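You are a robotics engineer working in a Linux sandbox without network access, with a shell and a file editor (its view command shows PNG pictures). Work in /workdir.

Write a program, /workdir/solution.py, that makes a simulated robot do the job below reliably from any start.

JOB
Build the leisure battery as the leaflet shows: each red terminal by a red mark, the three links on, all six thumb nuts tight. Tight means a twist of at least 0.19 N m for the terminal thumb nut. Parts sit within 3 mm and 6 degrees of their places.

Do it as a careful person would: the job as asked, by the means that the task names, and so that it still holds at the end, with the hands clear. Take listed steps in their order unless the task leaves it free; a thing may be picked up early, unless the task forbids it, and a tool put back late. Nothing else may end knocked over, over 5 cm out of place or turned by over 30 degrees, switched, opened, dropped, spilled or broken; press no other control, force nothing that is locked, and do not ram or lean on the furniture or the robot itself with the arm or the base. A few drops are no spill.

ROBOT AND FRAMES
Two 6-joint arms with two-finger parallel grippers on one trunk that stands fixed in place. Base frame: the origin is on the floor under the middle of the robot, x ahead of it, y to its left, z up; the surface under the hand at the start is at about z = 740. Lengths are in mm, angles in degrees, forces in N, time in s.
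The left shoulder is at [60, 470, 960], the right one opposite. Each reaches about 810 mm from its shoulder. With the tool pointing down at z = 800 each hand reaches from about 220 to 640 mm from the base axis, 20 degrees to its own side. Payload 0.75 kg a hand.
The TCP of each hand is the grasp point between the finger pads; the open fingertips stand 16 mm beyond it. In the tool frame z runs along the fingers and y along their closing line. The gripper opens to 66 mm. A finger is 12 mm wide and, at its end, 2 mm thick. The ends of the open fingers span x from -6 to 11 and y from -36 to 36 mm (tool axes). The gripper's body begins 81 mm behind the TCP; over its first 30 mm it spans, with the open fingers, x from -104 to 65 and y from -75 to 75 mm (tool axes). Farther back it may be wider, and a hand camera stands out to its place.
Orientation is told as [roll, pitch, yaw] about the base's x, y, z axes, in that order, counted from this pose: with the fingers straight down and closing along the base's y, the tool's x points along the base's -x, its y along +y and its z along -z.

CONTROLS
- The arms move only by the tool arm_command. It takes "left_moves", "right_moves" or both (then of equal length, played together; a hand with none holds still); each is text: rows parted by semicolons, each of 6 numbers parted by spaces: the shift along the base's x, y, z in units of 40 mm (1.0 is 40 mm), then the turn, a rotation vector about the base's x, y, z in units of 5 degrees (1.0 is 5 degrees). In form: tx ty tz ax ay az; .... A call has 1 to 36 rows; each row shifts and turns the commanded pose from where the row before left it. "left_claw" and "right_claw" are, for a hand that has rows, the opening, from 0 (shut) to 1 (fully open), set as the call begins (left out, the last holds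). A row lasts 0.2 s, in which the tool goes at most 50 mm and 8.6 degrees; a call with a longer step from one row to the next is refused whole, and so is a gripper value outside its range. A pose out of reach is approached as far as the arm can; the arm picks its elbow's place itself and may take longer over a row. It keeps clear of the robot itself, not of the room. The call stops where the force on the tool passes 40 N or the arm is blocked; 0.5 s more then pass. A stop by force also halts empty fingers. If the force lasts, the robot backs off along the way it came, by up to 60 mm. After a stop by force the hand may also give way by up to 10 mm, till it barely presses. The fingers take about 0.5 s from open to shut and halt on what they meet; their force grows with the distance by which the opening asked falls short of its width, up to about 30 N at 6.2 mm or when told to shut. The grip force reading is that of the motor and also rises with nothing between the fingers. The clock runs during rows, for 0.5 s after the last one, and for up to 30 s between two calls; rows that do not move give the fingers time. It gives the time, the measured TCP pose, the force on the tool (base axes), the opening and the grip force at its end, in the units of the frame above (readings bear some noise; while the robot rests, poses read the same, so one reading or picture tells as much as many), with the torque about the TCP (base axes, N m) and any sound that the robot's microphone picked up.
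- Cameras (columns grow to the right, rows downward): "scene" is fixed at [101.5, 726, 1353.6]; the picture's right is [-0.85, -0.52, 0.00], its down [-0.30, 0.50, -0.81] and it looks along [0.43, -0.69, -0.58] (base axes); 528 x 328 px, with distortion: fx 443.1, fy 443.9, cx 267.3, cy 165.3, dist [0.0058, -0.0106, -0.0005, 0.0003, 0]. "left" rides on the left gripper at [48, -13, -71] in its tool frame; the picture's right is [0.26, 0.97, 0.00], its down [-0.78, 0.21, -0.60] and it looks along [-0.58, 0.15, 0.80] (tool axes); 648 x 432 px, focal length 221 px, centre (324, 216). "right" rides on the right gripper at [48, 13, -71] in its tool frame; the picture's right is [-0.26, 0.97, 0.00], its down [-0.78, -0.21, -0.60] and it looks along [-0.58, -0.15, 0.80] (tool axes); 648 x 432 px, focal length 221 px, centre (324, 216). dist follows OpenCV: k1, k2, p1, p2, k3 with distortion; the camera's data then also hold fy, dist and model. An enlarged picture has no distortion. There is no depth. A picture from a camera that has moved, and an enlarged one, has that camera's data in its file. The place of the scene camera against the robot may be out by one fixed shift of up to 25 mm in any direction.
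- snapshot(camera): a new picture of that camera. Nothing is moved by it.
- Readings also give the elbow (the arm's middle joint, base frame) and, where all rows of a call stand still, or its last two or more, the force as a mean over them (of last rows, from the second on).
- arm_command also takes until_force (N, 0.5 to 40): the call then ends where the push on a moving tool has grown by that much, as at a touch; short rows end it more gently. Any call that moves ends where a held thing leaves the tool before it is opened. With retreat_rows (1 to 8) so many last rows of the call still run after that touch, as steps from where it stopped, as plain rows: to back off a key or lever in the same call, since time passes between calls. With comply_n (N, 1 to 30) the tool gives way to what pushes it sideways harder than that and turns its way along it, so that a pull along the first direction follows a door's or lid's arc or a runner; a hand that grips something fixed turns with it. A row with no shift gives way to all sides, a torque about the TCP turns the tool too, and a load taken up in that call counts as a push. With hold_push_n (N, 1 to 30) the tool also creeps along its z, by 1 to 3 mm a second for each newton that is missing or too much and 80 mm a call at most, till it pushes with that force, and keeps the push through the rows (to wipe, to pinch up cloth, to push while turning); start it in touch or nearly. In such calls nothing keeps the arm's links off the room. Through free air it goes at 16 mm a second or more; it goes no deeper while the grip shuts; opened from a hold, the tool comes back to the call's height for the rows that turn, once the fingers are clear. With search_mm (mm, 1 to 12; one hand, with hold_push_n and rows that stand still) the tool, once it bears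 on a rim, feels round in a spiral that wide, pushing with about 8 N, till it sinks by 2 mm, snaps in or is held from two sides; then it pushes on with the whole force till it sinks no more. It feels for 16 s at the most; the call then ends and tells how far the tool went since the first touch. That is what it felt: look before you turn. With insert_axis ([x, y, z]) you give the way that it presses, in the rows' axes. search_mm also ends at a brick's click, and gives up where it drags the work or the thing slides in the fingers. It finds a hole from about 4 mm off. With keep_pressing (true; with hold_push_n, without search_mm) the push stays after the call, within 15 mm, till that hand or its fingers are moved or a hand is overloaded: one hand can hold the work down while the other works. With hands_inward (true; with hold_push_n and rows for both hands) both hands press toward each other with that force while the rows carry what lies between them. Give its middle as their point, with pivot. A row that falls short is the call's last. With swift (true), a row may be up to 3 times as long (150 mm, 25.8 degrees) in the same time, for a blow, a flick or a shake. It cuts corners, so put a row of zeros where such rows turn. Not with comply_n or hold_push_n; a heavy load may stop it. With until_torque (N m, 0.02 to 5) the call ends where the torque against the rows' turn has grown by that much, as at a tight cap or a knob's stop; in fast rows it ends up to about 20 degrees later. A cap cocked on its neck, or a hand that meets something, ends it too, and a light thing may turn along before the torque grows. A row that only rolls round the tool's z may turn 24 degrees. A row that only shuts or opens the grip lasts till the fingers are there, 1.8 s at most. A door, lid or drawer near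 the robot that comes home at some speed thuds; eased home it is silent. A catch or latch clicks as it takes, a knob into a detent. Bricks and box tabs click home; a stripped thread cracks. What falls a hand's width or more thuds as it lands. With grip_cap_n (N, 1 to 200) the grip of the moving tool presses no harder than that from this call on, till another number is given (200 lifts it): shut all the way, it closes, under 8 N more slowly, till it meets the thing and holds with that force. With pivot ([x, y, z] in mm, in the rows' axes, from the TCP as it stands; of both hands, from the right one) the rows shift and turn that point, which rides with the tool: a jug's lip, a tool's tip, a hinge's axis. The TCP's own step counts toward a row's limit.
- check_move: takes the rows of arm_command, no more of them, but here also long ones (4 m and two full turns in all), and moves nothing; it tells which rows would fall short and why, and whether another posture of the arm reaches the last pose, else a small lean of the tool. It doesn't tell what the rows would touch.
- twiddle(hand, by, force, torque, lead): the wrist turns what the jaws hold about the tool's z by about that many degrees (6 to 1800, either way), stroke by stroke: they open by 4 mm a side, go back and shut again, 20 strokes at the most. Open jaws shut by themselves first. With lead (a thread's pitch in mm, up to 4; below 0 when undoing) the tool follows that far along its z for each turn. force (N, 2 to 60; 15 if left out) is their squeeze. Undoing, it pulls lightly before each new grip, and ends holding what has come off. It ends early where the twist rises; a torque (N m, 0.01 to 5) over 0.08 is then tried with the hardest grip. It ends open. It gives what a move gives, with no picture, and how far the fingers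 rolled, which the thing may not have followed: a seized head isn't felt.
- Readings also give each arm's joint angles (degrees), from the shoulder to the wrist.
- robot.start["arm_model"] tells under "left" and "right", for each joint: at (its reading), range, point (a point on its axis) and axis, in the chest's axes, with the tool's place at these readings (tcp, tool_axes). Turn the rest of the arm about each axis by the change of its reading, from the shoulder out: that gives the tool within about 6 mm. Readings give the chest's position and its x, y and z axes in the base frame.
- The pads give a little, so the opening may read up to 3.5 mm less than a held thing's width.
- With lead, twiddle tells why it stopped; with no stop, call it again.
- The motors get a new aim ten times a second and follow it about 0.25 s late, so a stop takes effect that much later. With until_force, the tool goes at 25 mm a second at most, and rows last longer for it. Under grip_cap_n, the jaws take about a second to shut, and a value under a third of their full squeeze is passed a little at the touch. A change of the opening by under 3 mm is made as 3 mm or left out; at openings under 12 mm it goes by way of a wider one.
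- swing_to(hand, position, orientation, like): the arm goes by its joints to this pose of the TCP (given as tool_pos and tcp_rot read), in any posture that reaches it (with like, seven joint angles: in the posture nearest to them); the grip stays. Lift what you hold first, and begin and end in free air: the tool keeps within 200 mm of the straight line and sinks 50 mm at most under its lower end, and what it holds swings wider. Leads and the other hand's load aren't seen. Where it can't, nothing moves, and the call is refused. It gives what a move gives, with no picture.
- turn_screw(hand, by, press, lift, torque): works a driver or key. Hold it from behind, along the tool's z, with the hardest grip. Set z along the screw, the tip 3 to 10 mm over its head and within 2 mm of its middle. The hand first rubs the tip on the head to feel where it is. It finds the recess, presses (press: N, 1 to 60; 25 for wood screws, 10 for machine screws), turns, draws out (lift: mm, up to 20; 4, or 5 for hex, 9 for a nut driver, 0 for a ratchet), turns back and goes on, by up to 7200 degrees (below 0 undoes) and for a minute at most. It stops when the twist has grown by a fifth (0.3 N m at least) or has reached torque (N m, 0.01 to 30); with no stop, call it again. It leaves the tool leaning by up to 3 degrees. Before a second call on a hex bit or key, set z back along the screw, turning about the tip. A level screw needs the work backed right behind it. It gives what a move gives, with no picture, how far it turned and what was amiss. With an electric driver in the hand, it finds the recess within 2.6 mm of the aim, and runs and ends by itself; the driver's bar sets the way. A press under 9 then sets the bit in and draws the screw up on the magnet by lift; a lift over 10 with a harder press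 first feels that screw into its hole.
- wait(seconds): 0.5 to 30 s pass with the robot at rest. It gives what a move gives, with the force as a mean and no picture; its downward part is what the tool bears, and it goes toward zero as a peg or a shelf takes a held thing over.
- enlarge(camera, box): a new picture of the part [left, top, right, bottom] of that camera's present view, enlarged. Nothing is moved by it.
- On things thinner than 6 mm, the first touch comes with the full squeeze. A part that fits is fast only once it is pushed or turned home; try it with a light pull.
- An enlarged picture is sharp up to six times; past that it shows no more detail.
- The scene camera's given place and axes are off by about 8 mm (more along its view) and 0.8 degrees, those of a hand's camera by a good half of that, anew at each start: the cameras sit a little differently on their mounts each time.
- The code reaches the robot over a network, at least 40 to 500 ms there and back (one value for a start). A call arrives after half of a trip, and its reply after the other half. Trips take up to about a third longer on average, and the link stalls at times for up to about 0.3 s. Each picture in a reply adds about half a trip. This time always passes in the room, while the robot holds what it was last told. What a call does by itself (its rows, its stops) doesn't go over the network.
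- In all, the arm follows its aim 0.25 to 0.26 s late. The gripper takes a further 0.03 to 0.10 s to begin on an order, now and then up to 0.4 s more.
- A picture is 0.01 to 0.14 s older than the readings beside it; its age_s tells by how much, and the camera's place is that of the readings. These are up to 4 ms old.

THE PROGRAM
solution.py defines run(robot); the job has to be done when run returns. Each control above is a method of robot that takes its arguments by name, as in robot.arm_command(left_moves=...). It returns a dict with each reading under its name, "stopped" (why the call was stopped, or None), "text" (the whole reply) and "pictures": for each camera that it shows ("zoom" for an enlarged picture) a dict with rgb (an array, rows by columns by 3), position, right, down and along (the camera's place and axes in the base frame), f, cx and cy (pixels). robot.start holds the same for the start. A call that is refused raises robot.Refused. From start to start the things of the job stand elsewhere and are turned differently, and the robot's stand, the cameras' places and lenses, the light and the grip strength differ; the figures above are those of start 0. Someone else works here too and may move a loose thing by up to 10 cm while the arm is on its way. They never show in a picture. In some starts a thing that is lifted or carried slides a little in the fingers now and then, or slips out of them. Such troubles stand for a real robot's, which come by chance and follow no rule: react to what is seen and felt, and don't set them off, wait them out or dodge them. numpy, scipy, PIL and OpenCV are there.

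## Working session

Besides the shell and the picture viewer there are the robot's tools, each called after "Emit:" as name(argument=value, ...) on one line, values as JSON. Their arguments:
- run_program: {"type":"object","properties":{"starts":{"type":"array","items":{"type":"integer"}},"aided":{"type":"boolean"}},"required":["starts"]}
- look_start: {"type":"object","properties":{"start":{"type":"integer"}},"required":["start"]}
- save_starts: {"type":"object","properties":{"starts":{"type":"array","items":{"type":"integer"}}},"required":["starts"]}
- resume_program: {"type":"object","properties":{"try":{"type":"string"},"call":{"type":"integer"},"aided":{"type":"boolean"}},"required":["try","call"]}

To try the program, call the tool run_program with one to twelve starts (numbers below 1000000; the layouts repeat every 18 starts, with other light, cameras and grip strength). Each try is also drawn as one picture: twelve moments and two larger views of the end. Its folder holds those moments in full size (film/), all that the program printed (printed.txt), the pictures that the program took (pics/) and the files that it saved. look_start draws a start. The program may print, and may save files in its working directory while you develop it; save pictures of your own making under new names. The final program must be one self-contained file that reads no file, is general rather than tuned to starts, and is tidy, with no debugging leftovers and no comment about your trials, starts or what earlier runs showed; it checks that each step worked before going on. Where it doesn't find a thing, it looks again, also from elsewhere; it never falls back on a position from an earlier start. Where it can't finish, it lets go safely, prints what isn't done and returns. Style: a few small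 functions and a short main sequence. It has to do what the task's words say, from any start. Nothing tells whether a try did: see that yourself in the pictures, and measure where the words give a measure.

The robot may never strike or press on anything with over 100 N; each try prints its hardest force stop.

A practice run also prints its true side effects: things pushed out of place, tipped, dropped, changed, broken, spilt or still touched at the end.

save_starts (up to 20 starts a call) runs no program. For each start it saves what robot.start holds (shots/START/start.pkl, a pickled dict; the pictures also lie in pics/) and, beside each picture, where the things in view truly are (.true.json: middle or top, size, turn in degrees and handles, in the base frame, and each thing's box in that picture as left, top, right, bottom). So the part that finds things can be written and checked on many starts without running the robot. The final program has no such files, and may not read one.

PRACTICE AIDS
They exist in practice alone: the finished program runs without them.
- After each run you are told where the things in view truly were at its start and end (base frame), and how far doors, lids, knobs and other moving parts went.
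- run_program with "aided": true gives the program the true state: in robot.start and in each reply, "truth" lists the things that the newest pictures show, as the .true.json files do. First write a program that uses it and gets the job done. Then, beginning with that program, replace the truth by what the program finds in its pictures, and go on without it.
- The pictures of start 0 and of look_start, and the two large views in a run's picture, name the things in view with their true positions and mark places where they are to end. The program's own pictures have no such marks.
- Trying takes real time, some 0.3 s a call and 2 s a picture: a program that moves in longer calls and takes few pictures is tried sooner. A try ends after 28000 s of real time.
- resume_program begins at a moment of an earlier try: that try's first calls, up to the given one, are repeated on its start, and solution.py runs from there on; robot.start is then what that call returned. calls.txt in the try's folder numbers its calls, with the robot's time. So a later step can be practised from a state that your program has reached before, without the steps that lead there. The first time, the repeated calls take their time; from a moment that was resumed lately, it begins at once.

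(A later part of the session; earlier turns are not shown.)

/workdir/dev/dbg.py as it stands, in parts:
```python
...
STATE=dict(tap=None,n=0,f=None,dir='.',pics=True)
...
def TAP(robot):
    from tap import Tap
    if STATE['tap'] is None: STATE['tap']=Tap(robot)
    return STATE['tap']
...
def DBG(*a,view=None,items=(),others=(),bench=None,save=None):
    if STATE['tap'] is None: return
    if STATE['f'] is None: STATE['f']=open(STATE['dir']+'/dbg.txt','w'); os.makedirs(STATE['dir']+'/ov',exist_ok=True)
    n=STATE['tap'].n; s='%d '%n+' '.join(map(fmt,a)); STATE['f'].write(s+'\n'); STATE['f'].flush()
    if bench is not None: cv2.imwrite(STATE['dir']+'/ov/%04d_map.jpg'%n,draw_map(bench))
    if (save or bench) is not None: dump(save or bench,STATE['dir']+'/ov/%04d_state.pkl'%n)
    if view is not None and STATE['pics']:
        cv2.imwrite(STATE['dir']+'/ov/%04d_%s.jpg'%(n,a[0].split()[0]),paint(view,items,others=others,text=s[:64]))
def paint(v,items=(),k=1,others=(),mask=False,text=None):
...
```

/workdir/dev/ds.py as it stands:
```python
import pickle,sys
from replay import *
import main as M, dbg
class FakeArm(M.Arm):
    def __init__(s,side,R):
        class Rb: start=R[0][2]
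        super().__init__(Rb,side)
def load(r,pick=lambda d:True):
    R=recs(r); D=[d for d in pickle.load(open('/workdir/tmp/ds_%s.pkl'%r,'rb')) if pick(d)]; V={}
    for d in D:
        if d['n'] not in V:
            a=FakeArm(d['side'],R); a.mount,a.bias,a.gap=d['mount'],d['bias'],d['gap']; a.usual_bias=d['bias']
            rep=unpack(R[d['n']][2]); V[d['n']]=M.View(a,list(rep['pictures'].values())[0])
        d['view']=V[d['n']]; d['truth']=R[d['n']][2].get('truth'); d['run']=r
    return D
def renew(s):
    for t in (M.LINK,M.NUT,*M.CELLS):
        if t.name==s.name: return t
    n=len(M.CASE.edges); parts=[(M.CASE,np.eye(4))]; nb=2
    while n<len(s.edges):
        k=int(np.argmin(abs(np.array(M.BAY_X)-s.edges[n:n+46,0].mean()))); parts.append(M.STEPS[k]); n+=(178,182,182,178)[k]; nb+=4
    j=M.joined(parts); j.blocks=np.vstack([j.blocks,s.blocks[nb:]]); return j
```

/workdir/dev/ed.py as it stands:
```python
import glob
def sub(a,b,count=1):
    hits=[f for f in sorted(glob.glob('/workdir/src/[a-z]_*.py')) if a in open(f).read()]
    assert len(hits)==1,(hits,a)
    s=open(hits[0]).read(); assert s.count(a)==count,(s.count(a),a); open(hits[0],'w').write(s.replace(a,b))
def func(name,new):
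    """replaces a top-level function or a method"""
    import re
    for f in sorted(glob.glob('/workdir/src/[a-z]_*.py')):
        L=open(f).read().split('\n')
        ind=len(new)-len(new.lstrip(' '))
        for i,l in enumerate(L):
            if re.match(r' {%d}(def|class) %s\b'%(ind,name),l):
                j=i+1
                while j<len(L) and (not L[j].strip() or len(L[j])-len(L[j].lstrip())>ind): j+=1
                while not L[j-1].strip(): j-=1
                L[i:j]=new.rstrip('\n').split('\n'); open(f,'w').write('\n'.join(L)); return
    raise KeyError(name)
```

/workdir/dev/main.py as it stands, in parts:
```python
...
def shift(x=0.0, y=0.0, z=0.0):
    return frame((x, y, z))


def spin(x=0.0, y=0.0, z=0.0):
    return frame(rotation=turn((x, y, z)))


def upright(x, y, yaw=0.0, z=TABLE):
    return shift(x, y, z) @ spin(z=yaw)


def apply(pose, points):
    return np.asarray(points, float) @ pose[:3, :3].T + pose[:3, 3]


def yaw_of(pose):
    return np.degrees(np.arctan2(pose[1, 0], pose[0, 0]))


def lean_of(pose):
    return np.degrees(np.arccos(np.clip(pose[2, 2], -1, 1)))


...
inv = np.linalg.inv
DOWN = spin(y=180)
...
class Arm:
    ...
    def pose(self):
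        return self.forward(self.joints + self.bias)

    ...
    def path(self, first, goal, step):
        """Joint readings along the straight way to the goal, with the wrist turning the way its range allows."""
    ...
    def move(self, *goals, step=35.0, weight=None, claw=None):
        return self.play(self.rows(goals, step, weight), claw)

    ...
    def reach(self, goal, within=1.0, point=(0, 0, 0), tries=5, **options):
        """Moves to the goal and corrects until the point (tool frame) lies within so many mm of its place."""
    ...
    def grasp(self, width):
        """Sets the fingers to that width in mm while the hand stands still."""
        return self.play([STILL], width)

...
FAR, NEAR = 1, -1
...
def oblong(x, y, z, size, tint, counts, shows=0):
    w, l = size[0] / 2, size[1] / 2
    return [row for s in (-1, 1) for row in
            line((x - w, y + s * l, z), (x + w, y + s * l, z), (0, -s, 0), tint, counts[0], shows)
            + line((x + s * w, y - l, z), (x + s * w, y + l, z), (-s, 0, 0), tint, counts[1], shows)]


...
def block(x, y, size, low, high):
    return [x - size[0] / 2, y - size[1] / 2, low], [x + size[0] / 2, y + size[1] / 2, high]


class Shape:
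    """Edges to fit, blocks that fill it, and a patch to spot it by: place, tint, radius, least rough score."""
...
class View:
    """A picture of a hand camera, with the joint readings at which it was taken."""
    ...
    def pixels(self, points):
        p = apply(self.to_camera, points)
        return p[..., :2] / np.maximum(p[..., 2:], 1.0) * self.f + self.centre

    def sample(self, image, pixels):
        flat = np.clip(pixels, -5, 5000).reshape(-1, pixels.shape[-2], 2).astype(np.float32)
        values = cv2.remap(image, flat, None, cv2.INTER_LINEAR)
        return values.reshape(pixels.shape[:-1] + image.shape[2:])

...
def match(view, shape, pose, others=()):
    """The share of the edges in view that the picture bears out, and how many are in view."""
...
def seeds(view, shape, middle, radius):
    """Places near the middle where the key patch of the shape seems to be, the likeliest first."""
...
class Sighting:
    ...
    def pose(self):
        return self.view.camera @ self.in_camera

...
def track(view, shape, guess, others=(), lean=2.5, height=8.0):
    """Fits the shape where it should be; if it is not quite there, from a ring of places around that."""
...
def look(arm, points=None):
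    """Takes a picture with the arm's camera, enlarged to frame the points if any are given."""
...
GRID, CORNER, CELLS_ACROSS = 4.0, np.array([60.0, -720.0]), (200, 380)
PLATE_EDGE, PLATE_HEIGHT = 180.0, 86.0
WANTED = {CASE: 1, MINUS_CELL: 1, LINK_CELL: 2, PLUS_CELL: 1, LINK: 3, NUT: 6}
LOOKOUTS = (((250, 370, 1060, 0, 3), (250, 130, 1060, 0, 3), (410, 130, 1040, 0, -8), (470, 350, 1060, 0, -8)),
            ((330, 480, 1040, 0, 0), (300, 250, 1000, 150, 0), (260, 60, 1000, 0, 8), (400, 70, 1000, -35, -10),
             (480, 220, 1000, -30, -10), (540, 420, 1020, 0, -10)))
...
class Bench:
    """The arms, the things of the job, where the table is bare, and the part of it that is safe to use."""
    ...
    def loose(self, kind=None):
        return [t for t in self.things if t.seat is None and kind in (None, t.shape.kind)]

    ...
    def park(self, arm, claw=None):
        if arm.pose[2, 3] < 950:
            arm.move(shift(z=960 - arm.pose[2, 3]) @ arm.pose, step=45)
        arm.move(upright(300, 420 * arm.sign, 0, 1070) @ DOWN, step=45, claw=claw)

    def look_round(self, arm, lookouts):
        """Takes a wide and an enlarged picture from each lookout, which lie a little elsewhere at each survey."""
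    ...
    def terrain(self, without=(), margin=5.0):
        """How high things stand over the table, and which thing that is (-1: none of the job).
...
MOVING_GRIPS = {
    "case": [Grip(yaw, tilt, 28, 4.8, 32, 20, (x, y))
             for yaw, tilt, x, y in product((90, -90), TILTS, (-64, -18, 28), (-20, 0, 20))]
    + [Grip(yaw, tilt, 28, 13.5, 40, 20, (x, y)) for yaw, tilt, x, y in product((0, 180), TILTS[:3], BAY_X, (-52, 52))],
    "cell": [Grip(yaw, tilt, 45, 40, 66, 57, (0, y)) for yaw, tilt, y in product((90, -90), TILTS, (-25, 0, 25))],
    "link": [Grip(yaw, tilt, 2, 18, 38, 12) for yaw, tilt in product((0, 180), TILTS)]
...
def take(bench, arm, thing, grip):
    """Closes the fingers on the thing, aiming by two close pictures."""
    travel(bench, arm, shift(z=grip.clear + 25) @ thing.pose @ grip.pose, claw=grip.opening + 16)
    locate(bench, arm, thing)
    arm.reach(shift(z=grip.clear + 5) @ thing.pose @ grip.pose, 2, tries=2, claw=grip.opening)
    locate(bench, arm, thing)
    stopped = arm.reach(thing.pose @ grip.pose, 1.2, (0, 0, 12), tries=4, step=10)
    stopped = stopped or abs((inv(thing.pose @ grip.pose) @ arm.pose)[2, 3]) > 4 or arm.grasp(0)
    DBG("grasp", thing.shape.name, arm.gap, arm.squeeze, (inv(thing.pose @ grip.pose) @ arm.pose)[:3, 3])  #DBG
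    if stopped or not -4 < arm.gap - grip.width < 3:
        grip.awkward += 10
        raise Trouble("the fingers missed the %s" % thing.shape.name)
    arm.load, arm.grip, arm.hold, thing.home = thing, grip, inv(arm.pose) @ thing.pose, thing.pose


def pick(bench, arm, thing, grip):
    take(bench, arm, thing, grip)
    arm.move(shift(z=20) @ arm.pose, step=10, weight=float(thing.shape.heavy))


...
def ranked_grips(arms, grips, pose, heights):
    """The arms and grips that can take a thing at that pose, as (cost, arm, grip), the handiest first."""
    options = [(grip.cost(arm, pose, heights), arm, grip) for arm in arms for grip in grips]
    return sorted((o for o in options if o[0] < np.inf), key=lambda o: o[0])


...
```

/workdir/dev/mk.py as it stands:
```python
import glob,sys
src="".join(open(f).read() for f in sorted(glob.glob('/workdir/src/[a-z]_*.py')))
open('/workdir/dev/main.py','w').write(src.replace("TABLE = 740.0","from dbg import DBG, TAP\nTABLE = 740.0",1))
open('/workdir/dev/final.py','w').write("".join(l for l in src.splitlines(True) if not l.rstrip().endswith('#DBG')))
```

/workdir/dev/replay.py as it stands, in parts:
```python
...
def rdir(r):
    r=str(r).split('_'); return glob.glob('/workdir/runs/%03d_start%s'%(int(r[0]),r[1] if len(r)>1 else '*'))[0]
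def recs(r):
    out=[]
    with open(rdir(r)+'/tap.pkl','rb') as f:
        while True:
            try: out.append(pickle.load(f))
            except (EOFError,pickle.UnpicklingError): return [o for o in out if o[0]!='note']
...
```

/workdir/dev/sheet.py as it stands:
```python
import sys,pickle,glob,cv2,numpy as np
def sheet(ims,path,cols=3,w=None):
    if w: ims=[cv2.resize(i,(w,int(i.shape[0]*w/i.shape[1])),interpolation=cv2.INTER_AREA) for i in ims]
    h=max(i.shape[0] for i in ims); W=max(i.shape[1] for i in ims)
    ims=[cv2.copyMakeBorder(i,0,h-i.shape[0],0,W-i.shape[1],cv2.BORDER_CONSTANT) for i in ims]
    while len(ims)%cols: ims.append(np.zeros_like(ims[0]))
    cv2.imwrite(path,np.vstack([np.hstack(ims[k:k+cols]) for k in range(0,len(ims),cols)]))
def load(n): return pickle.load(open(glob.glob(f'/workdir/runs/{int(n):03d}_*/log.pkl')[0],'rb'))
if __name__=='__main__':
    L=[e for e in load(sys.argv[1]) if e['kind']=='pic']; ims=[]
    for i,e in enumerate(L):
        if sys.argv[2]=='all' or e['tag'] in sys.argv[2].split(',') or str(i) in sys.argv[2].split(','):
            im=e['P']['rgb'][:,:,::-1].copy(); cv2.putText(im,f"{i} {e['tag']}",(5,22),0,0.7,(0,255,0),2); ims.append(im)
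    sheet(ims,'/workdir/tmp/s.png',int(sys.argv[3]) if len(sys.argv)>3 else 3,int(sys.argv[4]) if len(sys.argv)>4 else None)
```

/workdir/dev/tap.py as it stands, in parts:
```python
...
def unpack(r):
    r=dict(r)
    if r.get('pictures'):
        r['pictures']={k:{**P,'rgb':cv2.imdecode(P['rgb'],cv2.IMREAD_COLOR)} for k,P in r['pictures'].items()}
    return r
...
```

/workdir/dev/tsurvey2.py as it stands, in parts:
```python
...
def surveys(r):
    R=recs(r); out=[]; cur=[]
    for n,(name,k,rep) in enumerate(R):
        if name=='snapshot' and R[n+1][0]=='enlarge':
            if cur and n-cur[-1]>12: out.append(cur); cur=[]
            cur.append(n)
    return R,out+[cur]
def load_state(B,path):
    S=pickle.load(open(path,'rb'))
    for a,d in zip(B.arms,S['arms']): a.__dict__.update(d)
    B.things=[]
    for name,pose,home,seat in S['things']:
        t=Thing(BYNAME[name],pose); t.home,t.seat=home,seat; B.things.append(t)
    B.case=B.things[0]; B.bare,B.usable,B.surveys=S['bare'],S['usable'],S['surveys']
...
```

Emit:
run_program(starts=[11], aided=true)

```text
start 11: the program ran to its end; ended at 19 s after 128 calls; force stops 0; side effects: none; picture: runs/032_start11/film.png
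truly, at the start (base frame, mm): cell case middle [387.0, -23.0, 764.0], turned -84.0 degrees; minus end cell middle [330.0, 251.0, 791.0], turned 14.0 degrees; link cell middle [198.0, -75.0, 789.0], turned 0.0 degrees; link cell middle [535.0, 261.0, 789.0], turned 111.0 degrees; plus end cell middle [528.0, 357.0, 791.0], turned 103.0 degrees; copper cell link middle [258.0, -89.0, 746.0], turned 55.0 degrees; copper cell link middle [363.0, -220.0, 746.0], turned -79.0 degrees; copper cell link middle [455.0, -188.0, 746.0], turned 41.0 degrees; terminal thumb nut middle [321.0, -422.0, 751.0], turned 171.0 degrees; terminal thumb nut middle [207.0, -298.0, 751.0], turned -9.0 degrees; terminal thumb nut middle [277.0, -274.0, 751.0], turned 136.0 degrees; terminal thumb nut middle [312.0, -222.0, 751.0], turned 150.0 degrees; terminal thumb nut middle [496.0, -343.0, 751.0], turned -142.0 degrees; terminal thumb nut middle [327.0, -322.0, 751.0], turned 10.0 degrees; pan support middle [415.0, -540.0, 764.0], turned -95.0 degrees; large burner lid middle [280.0, -490.0, 747.0], turned -90.0 degrees
truly, at the end (base frame, mm): cell case middle [387.0, -23.0, 764.0], turned -84.0 degrees; minus end cell middle [330.0, 251.0, 791.0], turned 14.0 degrees; link cell middle [198.0, -75.0, 789.0], turned 0.0 degrees; link cell middle [535.0, 261.0, 789.0], turned 111.0 degrees; plus end cell middle [528.0, 357.0, 791.0], turned 103.0 degrees; copper cell link middle [258.0, -89.0, 746.0], turned 55.0 degrees; copper cell link middle [363.0, -220.0, 746.0], turned -79.0 degrees; copper cell link middle [455.0, -188.0, 746.0], turned 41.0 degrees; terminal thumb nut middle [321.0, -422.0, 751.0], turned 171.0 degrees; terminal thumb nut middle [207.0, -298.0, 751.0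], turned -9.0 degrees; terminal thumb nut middle [277.0, -274.0, 751.0], turned 136.0 degrees; terminal thumb nut middle [312.0, -222.0, 751.0], turned 150.0 degrees; terminal thumb nut middle [496.0, -343.0, 751.0], turned -142.0 degrees; terminal thumb nut middle [327.0, -322.0, 751.0], turned 10.0 degrees; large burner lid middle [280.0, -490.0, 747.0], turned -90.0 degrees; battery leaflet middle [622.0, -81.0, 873.0], turned -96.0 degrees
66 90 0 180:848 188:848 195:848 202:848 210:848 218:830
66 90 15 180:838 188:838 195:838 202:838 210:838 218:815
66 135 0 180:848 188:848 195:848 202:848 210:832 218:818
66 0 0 180:848 188:838 195:800 202:- 210:- 218:-
66 175 0 180:848 188:830 195:812 202:798 210:- 218:-
34 90 0 180:848 188:848 195:848 202:830 210:812 218:795
34 90 15 180:842 188:842 195:842 202:828 210:- 218:-
34 135 0 180:848 188:848 195:840 202:828 210:815 218:800
34 0 0 180:848 188:838 195:800 202:- 210:- 218:-
34 175 0 180:848 188:828 195:810 202:792 210:- 218:-
22 90 0 180:848 188:848 195:832 202:818 210:800 218:-
22 90 15 180:845 188:845 195:830 202:- 210:- 218:-
22 135 0 180:848 188:848 195:830 202:818 210:805 218:-
22 0 0 180:848 188:835 195:800 202:- 210:- 218:-
22 175 0 180:848 188:828 195:810 202:- 210:- 218:-
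0 90 0 180:840 188:822 195:808 202:- 210:- 218:-
0 90 15 180:850 188:805 195:- 202:- 210:- 218:-
0 135 0 180:842 188:830 195:818 202:808 210:- 218:-
0 0 0 180:850 188:832 195:798 202:- 210:- 218:-
0 175 0 180:842 188:825 195:808 202:- 210:- 218:-
```

```bash
cd /workdir/dev; python3 - <<'E'
from ed import *
sub("PLATE_EDGE, PLATE_HEIGHT = 180.0, 86.0","PLATE_EDGE, PLATE_HEIGHT = 178.0, 91.0")
sub('''    stopped = arm.reach(thing.pose @ grip.pose, 1.2, (0, 0, 12), tries=4, step=10)
    stopped = stopped or abs((inv(thing.pose @ grip.pose) @ arm.pose)[2, 3]) > 4 or arm.grasp(0)
''','''    goal = thing.pose @ grip.pose
    stopped = arm.reach(goal, 1.2, (0, 0, 12), tries=4, step=10)
    if "robot's body" in arm.reply["text"]:
        stopped = arm.grasp(grip.width + 6) or arm.reach(shift(x=2) @ goal, 1.2, (0, 0, 12), tries=3, step=4)
    stopped = stopped or abs((inv(goal) @ arm.pose)[2, 3]) > 5 or arm.grasp(0)
''')
E
python3 mk.py; python3 - <<'E'
import sys; sys.path[:0]=['/workdir/dev']
from ds import *
from main import *
from tsurvey2 import surveys,load_state
from sheet import sheet
R,S=surveys('29_4'); ns=S[1]
class Rb: start=R[0][2]
B=Bench(Rb); load_state(B,rdir('29_4')+'/ov/0117_state.pkl'); ims=[]
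for n in ns:
    side=R[n][1]['camera']; arm=getattr(B,side); arm.gap=66
    v=View(arm,unpack(R[n+1][2])['pictures']['zoom']); u=v.pixels(np.array([[397,379,760.]]))[0]
    if 0<u[0]<648 and 0<u[1]<432: ims.append(unpack(R[n+1][2])['pictures']['zoom']['rgb'][:,:,::-1].copy())
print(len(ims)); sheet(ims[:4],'/workdir/tmp/s.png',2,640)
E
```

```text
13
```

View /workdir/tmp/s.png

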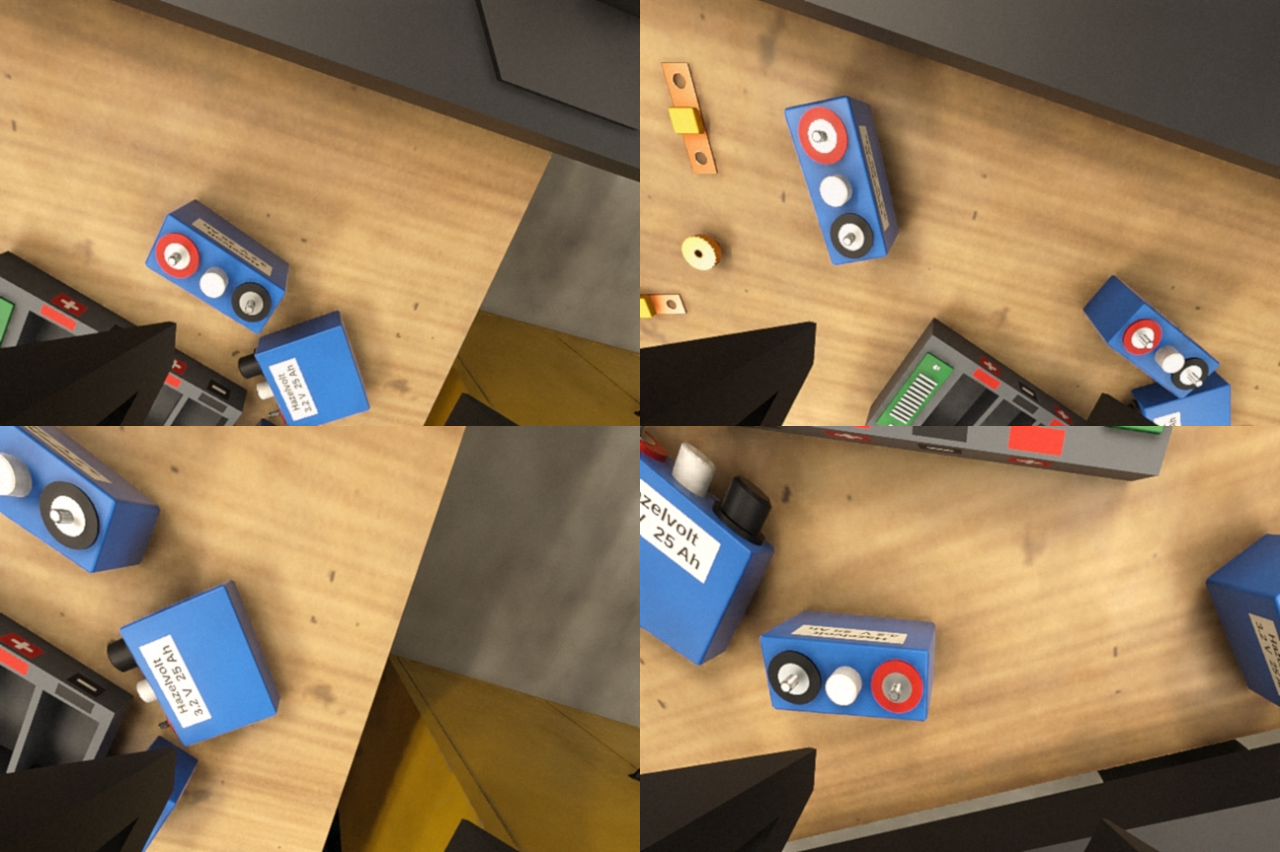

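```bash
cd /workdir/dev; cat > tly.py <<'E'
import sys; sys.path[:0]=['/workdir/dev']
from ds import *
from main import *
from tsurvey2 import surveys,load_state
from sheet import sheet
import dbg
np.set_printoptions(precision=1,suppress=True,linewidth=200)
R,S=surveys('29_4'); ns=S[1]+S[2]
class Rb: start=R[0][2]
B=Bench(Rb); load_state(B,rdir('29_4')+'/ov/0117_state.pkl'); ims=[]
body=oblong(0,0,39.3,(77.5,89.7),"blue",(14,16),FAR)+oblong(0,0,0.5,(77.5,89.7),"blue",(14,16),NEAR)
blocks=[block(0,0,(77.5,89.7),0.5,39.3)]
L=Shape("lying cell",body,blocks,((0,0,39.6),"blue",35,0.08))
others=[(t.shape,t.pose) for t in B.things]
for n in ns:
    side=R[n][1]['camera']; arm=getattr(B,side); arm.gap=66
    v=View(arm,unpack(R[n+1][2])['pictures']['zoom']); g=upright(391,388,109-180+10)
    if match(v,L,g,others)[1]<45: continue
    s=track(v,L,g,others); p=s.pose
    print(n,side,'%.2f'%s.share,s.count,p[:3,3],yaw_of(p),lean_of(p))
    if s.share>0.8:
        P=np.mgrid[-50:70:0.25,-55:55:0.25,39.6:40].reshape(3,-1).T; im=v.sample(v.rgb,v.pixels(apply(p,P)).reshape(480,440,2))
        w=(im.min(2)>0.55); w[:40+20]=0; w[350:]=0; w[:,:50]=0; w[:,-50:]=0
        rr=np.where(w.sum(1)>100)[0]; cc=np.where(w.sum(0)>30)[0]
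        if len(rr): print('   label',rr[[0,-1]]*0.25-50,cc[[0,-1]]*0.25-55)
        ims.append((im[:,:,::-1]*255).astype(np.uint8))
sheet(ims[:4],'/workdir/tmp/s.png',4,300)
E
python3 tly.py
```

```text
Traceback (most recent call last):
  File "/workdir/dev/tly.py", line 8, in <module>
    R,S=surveys('29_4'); ns=S[1]+S[2]
                                 ~^^^
IndexError: list index out of range
```

View /workdir/tmp/s.png

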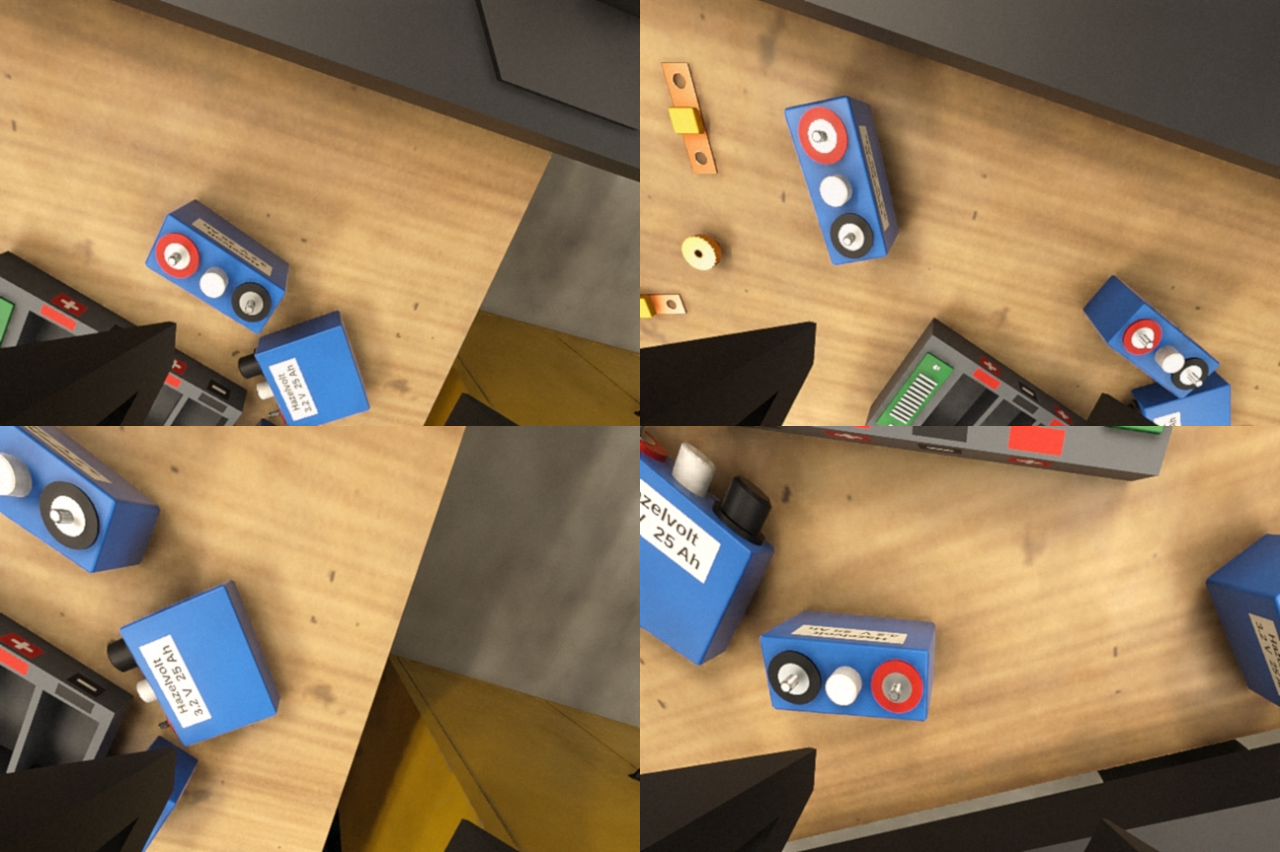

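```bash
cd /workdir/dev; sed -i 's/ns=S\[1\]+S\[2\]/ns=S[1]/; s/g=upright(391,388,109-180+10)/g=upright(390,386,-45-15)/; s/s=track(v,L,g,others); p=s.pose/s=(spot(v,L,(392,386),40,others) or [None])[0]\n    if s is None: print(n,"none"); continue\n    p=s.pose/' tly.py; python3 tly.py
```

```text
55 none
81 none
121 none
147 none
187 none
213 noneTraceback (most recent call last):
  File "/workdir/dev/tly.py", line 29, in <module>
    sheet(ims[:4],'/workdir/tmp/s.png',4,300)
    ~~~~~^^^^^^^^^^^^^^^^^^^^^^^^^^^^^^^^^^^^
  File "/workdir/dev/sheet.py", line 4, in sheet
    h=max(i.shape[0] for i in ims); W=max(i.shape[1] for i in ims)
ValueError: max() iterable argument is empty
```

```bash
cd /workdir/dev; cat > tly.py <<'E'
import sys; sys.path[:0]=['/workdir/dev']
from ds import *
from main import *
from tsurvey2 import surveys,load_state
from sheet import sheet
import dbg
np.set_printoptions(precision=1,suppress=True,linewidth=200)
R,S=surveys('29_4'); ns=S[1]
class Rb: start=R[0][2]
B=Bench(Rb); load_state(B,rdir('29_4')+'/ov/0117_state.pkl'); ims=[]
body=oblong(0,0,39.3,(77.5,89.7),"blue",(14,16),FAR)+oblong(0,0,0.5,(77.5,89.7),"blue",(14,16),NEAR)
blocks=[block(0,0,(77.5,89.7),0.5,39.3)]
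L=Shape("lying cell",body,blocks,((0,0,39.6),"blue",35,0.08))
others=[(t.shape,t.pose) for t in B.things]
for n in ns:
    side=R[n][1]['camera']; arm=getattr(B,side); arm.gap=66
    v=View(arm,unpack(R[n+1][2])['pictures']['zoom']); g=upright(390,386,-60)
    if match(v,L,g,others)[1]<40: continue
    s=max((track(v,L,upright(x,y,yaw),others) for yaw in (-65,-50,-35) for x in (385,400) for y in (380,395)),key=lambda s:s.share); p=s.pose
    print(n,side,'%.2f'%s.share,s.count,p[:3,3],yaw_of(p),lean_of(p),seeds(v,L,(392,386),40))
    P=np.mgrid[-50:70:0.25,-55:55:0.25,39.6:40].reshape(3,-1).T; im=v.sample(v.rgb,v.pixels(apply(p,P)).reshape(480,440,2))
    w=(im.min(2)>0.55); w[:40+20]=0; w[350:]=0; w[:,:50]=0; w[:,-50:]=0
    rr=np.where(w.sum(1)>100)[0]; cc=np.where(w.sum(0)>30)[0]
    if len(rr): print('   label',rr[[0,-1]]*0.25-50,cc[[0,-1]]*0.25-55)
    ims.append(dbg.paint(v,[(L,p)],others=others))
sheet(ims[:2],'/workdir/tmp/s.png',2,640)
E
python3 tly.py
```

```text
55 left 1.00 41 [407.3 398.  738.4] -55.44508216565533 0.22898708353722425 [array([378.2, 398.5])]
   label [ 6.5 32.2] [-42.5  31. ]
81 left 0.77 60 [390.2 390.4 745.2] -55.91782262664362 2.2884724073393 [array([387. , 407.2])]
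   label [ 7.  32.8] [-29.5  31.5]
121 left 0.98 43 [419.2 393.4 713.1] -56.24172164437636 3.9516975724514727 [array([378.2, 398.5])]
   label [ 4.5 32. ] [-42.5  37.8]
147 left 0.89 35 [391.8 391.5 744.9] -54.03188965964124 0.5652944403347763 [array([387. , 407.2])]
   label [ 7.  37.2] [-33.5  30.8]
187 left 1.00 40 [411.4 398.9 731.5] -55.483290310230025 1.2697103388933122 [array([378.2, 398.5])]
   label [ 6.  32.2] [-42.5  32. ]
213 left 0.86 44 [392.1 391.7 743.2] -54.79869181087945 3.678412300367621 [array([387. , 407.2])]
   label [ 6.8 33.5] [-29.  32.]
```

View /workdir/tmp/s.png

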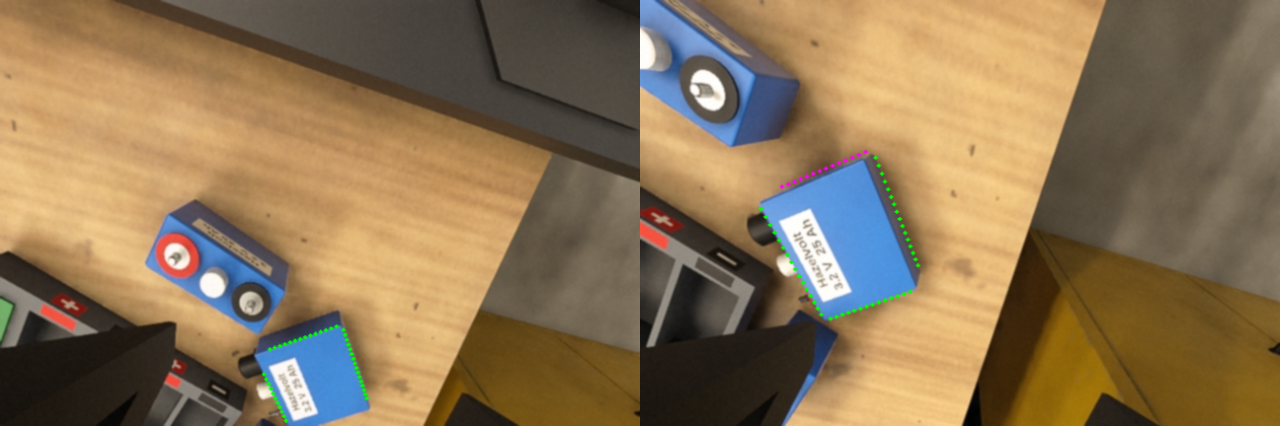

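```bash
cd /workdir; cat > solution.py <<'E'
import sys; sys.path[:0]=['/workdir/dev']
from exp_dip import *
from dbg import dump
def run(robot):
    robot=TAP(robot); B=Bench(robot); load_state(B,'/workdir/runs/029_start7/ov/0028_state.pkl'); rng=np.random.default_rng(3); dbg.STATE['pics']=False
    alive=[t for t in B.loose() if not t.shape.heavy]
    for rnd in range(3):
        for t in list(alive):
            try:
                o=ranked_grips(B.arms,MOVING_GRIPS[t.shape.kind],t.pose,B.terrain([t])[0])
                if not o: continue
                _,arm,grip=o[0]; pick(B,arm,t,grip); h=rng.uniform(20,90); a=rng.normal(0,6,2)
                arm.move(shift(z=h)@t.pose@spin(*a)@inv(arm.hold)); arm.load=None; arm.grasp(60); arm.move(shift(z=120-h)@arm.pose); look(arm)
                T=[x for x in robot.last['truth'] if t.shape.name in x['name'] and 'cell' not in x['name'].split()[-1]]
                x=min(T,key=lambda x:np.hypot(*(np.array(x['centre'][:2])-t.pose[:2,3])))
                print(t.shape.name,'h %.0f tilt %.0f ->'%(h,np.hypot(*a)),x['centre'],x['tilt'],'moved %.0f'%np.hypot(*(np.array(x['centre'][:2])-t.pose[:2,3])))
                t.pose=upright(*x['centre'][:2],x['yaw'])
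                if x['tilt']>10: alive.remove(t)
            except Trouble as e: print(e); alive.remove(t); arm.load=None; arm.grasp(50)
    for a in B.arms: B.park(a,66)
    DBG('DONE',save=B)
E
```

```text
(no output)
```

Emit:
resume_program(try="029_start7", call=28, aided=true)

```text
start 7: the program ran to its end; ended at 245 s after 142 calls; force stops 0; side effects: none; picture: runs/033_start7/film.png
truly, at the start (base frame, mm): cell case middle [491.0, 62.0, 764.0], turned 99.0 degrees; minus end cell middle [390.0, 352.0, 791.0], turned -22.0 degrees; link cell middle [297.0, 10.0, 789.0], turned -162.0 degrees; link cell middle [286.0, 247.0, 789.0], turned -146.0 degrees; plus end cell middle [534.0, 344.0, 791.0], turned 166.0 degrees; copper cell link middle [368.0, -152.0, 746.0], turned 86.0 degrees; copper cell link middle [421.0, -116.0, 746.0], turned 100.0 degrees; copper cell link middle [528.0, -148.0, 746.0], turned -87.0 degrees; terminal thumb nut middle [419.0, -291.0, 751.0], turned 128.0 degrees; terminal thumb nut middle [317.0, -185.0, 751.0], turned -33.0 degrees; terminal thumb nut middle [453.0, -353.0, 751.0], turned 43.0 degrees; terminal thumb nut middle [470.0, -233.0, 751.0], turned 162.0 degrees; terminal thumb nut middle [596.0, -241.0, 751.0], turned -106.0 degrees; terminal thumb nut middle [520.0, -218.0, 751.0], turned -63.0 degrees; large burner lid middle [380.0, -440.0, 747.0], turned -90.0 degrees
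truly, at the end (base frame, mm): cell case middle [491.0, 62.0, 764.0], turned 99.0 degrees; minus end cell middle [390.0, 352.0, 791.0], turned -22.0 degrees; link cell middle [297.0, 10.0, 789.0], turned -162.0 degrees; link cell middle [286.0, 247.0, 789.0], turned -146.0 degrees; plus end cell middle [534.0, 344.0, 791.0], turned 166.0 degrees; copper cell link middle [430.0, -170.0, 746.0], turned 120.0 degrees; copper cell link middle [412.0, -119.0, 748.0], turned 109.0 degrees; copper cell link middle [528.0, -148.0, 746.0], turned -87.0 degrees; terminal thumb nut middle [422.0, -299.0, 751.0], turned 127.0 degrees; terminal thumb nut middle [351.0, -200.0, 751.0], turned 173.0 degrees; terminal thumb nut middle [487.0, -395.0, 751.0], turned 23.0 degrees; terminal thumb nut middle [505.0, -258.0, 751.0], turned -54.0 degrees; terminal thumb nut middle [647.0, -191.0, 752.0], turned 135.0 degrees; terminal thumb nut middle [531.0, -214.0, 751.0], turned -38.0 degrees; large burner lid middle [380.0, -440.0, 747.0], turned -90.0 degrees; small burner crown middle [366.0, -527.0, 750.0], turned -130.0 degrees
nut h 26 tilt 16 -> [420.0, -294.0, 751.0] 0 moved 5
nut h 61 tilt 3 -> [487.0, -395.0, 751.0] 180 moved 56
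nut h 54 tilt 5 -> [351.0, -200.0, 751.0] 180 moved 39
nut h 28 tilt 3 -> [531.0, -214.0, 751.0] 66 moved 14
nut h 50 tilt 7 -> [505.0, -258.0, 751.0] 180 moved 44
link h 87 tilt 3 -> [417.0, -161.0, 750.0] 99 moved 57
link h 69 tilt 1 -> [424.0, -115.0, 748.0] 6 moved 9
nut h 88 tilt 4 -> [531.0, -214.0, 751.0] 66 moved 67
the link is not where it was
nut h 82 tilt 12 -> [422.0, -299.0, 751.0] 0 moved 5
link h 74 tilt 6 -> [412.0, -119.0, 748.0] 3 moved 38
the nut is not where it was
the link is not where it was
```

```bash
cd /workdir; cat > solution.py <<'E'
import sys; sys.path[:0]=['/workdir/dev']
from exp_dip import *
def run(robot):
    robot=TAP(robot); B=Bench(robot); load_state(B,'/workdir/runs/033_start7/ov/0142_state.pkl'); arm=B.right
    for lookouts in LOOKOUTS: B.look_round(arm,lookouts)
    for x,y in ((351,-200),(505,-258),(531,-214),(420,-140)):
        for yaw,h in ((0,815),(90,790),(-100,815)):
            arm.move(upright(x,y,yaw,h+20)@DOWN,claw=60); arm.reach(upright(x,y,yaw,h)@DOWN,3,tries=2)
            look(arm,np.array(list(product((x-35,x+35),(y-35,y+35),(740,765)))))
        arm.move(shift(z=40)@arm.pose)
    for t in robot.last['truth']: print(t)
    B.park(arm)
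E
```

```text
(no output)
```

Emit:
resume_program(try="033_start7", call=170, aided=true)

```text
start 7: the program ran to its end; ended at 387 s after 77 calls; force stops 0; side effects: none; picture: runs/034_start7/film.png
truly, at the start (base frame, mm): cell case middle [491.0, 62.0, 764.0], turned 99.0 degrees; minus end cell middle [390.0, 352.0, 791.0], turned -22.0 degrees; link cell middle [297.0, 10.0, 789.0], turned -162.0 degrees; link cell middle [286.0, 247.0, 789.0], turned -146.0 degrees; plus end cell middle [534.0, 344.0, 791.0], turned 166.0 degrees; copper cell link middle [368.0, -152.0, 746.0], turned 86.0 degrees; copper cell link middle [421.0, -116.0, 746.0], turned 100.0 degrees; copper cell link middle [528.0, -148.0, 746.0], turned -87.0 degrees; terminal thumb nut middle [419.0, -291.0, 751.0], turned 128.0 degrees; terminal thumb nut middle [317.0, -185.0, 751.0], turned -33.0 degrees; terminal thumb nut middle [453.0, -353.0, 751.0], turned 43.0 degrees; terminal thumb nut middle [470.0, -233.0, 751.0], turned 162.0 degrees; terminal thumb nut middle [596.0, -241.0, 751.0], turned -106.0 degrees; terminal thumb nut middle [520.0, -218.0, 751.0], turned -63.0 degrees; large burner lid middle [380.0, -440.0, 747.0], turned -90.0 degrees
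truly, at the end (base frame, mm): cell case middle [491.0, 62.0, 764.0], turned 99.0 degrees; minus end cell middle [390.0, 352.0, 791.0], turned -22.0 degrees; link cell middle [297.0, 10.0, 789.0], turned -162.0 degrees; link cell middle [286.0, 247.0, 789.0], turned -146.0 degrees; plus end cell middle [534.0, 344.0, 791.0], turned 166.0 degrees; copper cell link middle [430.0, -170.0, 746.0], turned 120.0 degrees; copper cell link middle [412.0, -119.0, 748.0], turned 109.0 degrees; copper cell link middle [528.0, -148.0, 746.0], turned -87.0 degrees; terminal thumb nut middle [422.0, -299.0, 751.0], turned 127.0 degrees; terminal thumb nut middle [351.0, -200.0, 751.0], turned 173.0 degrees; terminal thumb nut middle [487.0, -395.0, 751.0], turned 23.0 degrees; terminal thumb nut middle [505.0, -258.0, 751.0], turned -54.0 degrees; terminal thumb nut middle [647.0, -191.0, 752.0], turned 135.0 degrees; terminal thumb nut middle [531.0, -214.0, 751.0], turned -38.0 degrees; large burner lid middle [380.0, -440.0, 747.0], turned -90.0 degrees; small burner crown middle [366.0, -527.0, 750.0], turned -130.0 degrees
{'name': 'cell case', 'centre': [491.0, 62.0, 764.0], 'size': [228.0, 118.0, 49.0], 'yaw': 99.0, 'tilt': 0, 'foot_top_z': [740.0, 789.0]}
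{'name': 'minus end cell', 'centre': [390.0, 352.0, 791.0], 'size': [40.0, 90.0, 102.0], 'yaw': -22.0, 'tilt': 0, 'foot_top_z': [740.0, 842.0]}
{'name': 'link cell', 'centre': [297.0, 10.0, 789.0], 'size': [40.0, 90.0, 98.0], 'yaw': -162.0, 'tilt': 0, 'foot_top_z': [740.0, 838.0]}
{'name': 'link cell', 'centre': [286.0, 247.0, 789.0], 'size': [40.0, 90.0, 98.0], 'yaw': -146.0, 'tilt': 0, 'foot_top_z': [740.0, 838.0]}
{'name': 'plus end cell', 'centre': [534.0, 344.0, 791.0], 'size': [40.0, 90.0, 102.0], 'yaw': 166.0, 'tilt': 0, 'foot_top_z': [740.0, 842.0]}
{'name': 'copper cell link', 'centre': [430.0, -170.0, 746.0], 'size': [66.0, 18.0, 13.0], 'yaw': 120.0, 'tilt': 0, 'foot_top_z': [740.0, 753.0]}
{'name': 'copper cell link', 'centre': [412.0, -119.0, 748.0], 'size': [66.0, 18.0, 13.0], 'yaw': 109.0, 'tilt': 3, 'foot_top_z': [740.0, 757.0]}
{'name': 'copper cell link', 'centre': [528.0, -148.0, 746.0], 'size': [66.0, 18.0, 13.0], 'yaw': -87.0, 'tilt': 0, 'foot_top_z': [740.0, 753.0]}
{'name': 'terminal thumb nut', 'centre': [422.0, -299.0, 751.0], 'size': [25.0, 25.0, 22.0], 'yaw': 127.0, 'tilt': 0, 'foot_top_z': [740.0, 762.0]}
{'name': 'terminal thumb nut', 'centre': [351.0, -200.0, 751.0], 'size': [25.0, 25.0, 22.0], 'yaw': 173.0, 'tilt': 180, 'foot_top_z': [740.0, 762.0]}
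{'name': 'terminal thumb nut', 'centre': [487.0, -395.0, 751.0], 'size': [25.0, 25.0, 22.0], 'yaw': 23.0, 'tilt': 180, 'foot_top_z': [740.0, 762.0]}
{'name': 'terminal thumb nut', 'centre': [505.0, -258.0, 751.0], 'size': [25.0, 25.0, 22.0], 'yaw': -54.0, 'tilt': 180, 'foot_top_z': [740.0, 762.0]}
{'name': 'terminal thumb nut', 'centre': [647.0, -191.0, 752.0], 'size': [25.0, 25.0, 22.0], 'yaw': 135.0, 'tilt': 90, 'foot_top_z': [737.0, 767.0]}
{'name': 'terminal thumb nut', 'centre': [531.0, -214.0, 751.0], 'size': [25.0, 25.0, 22.0], 'yaw': -38.0, 'tilt': 66, 'foot_top_z': [733.0, 770.0]}
{'name': 'large burner lid', 'centre': [380.0, -440.0, 747.0], 'size': [56.0, 56.0, 14.0], 'yaw': -90.0, 'tilt': 0, 'foot_top_z': [740.0, 754.0]}
{'name': 'pan support', 'centre': [515.0, -490.0, 764.0], 'size': [136.0, 136.0, 49.0], 'yaw': -95.0, 'tilt': 0, 'foot_top_z': [740.0, 789.0]}
```

```bash
cd /workdir/dev; python3 - <<'E'
from replay import *
from sheet import sheet
R=recs('34_7'); Z=[unpack(r)['pictures']['zoom']['rgb'][:,:,::-1].copy() for n,k,r in R if n=='enlarge']
print(len(Z)); sheet([Z[i] for i in (0,1,10,11,12,16,17,18,19)],'/workdir/tmp/s.png',3,520)
E
```

```text
22
```

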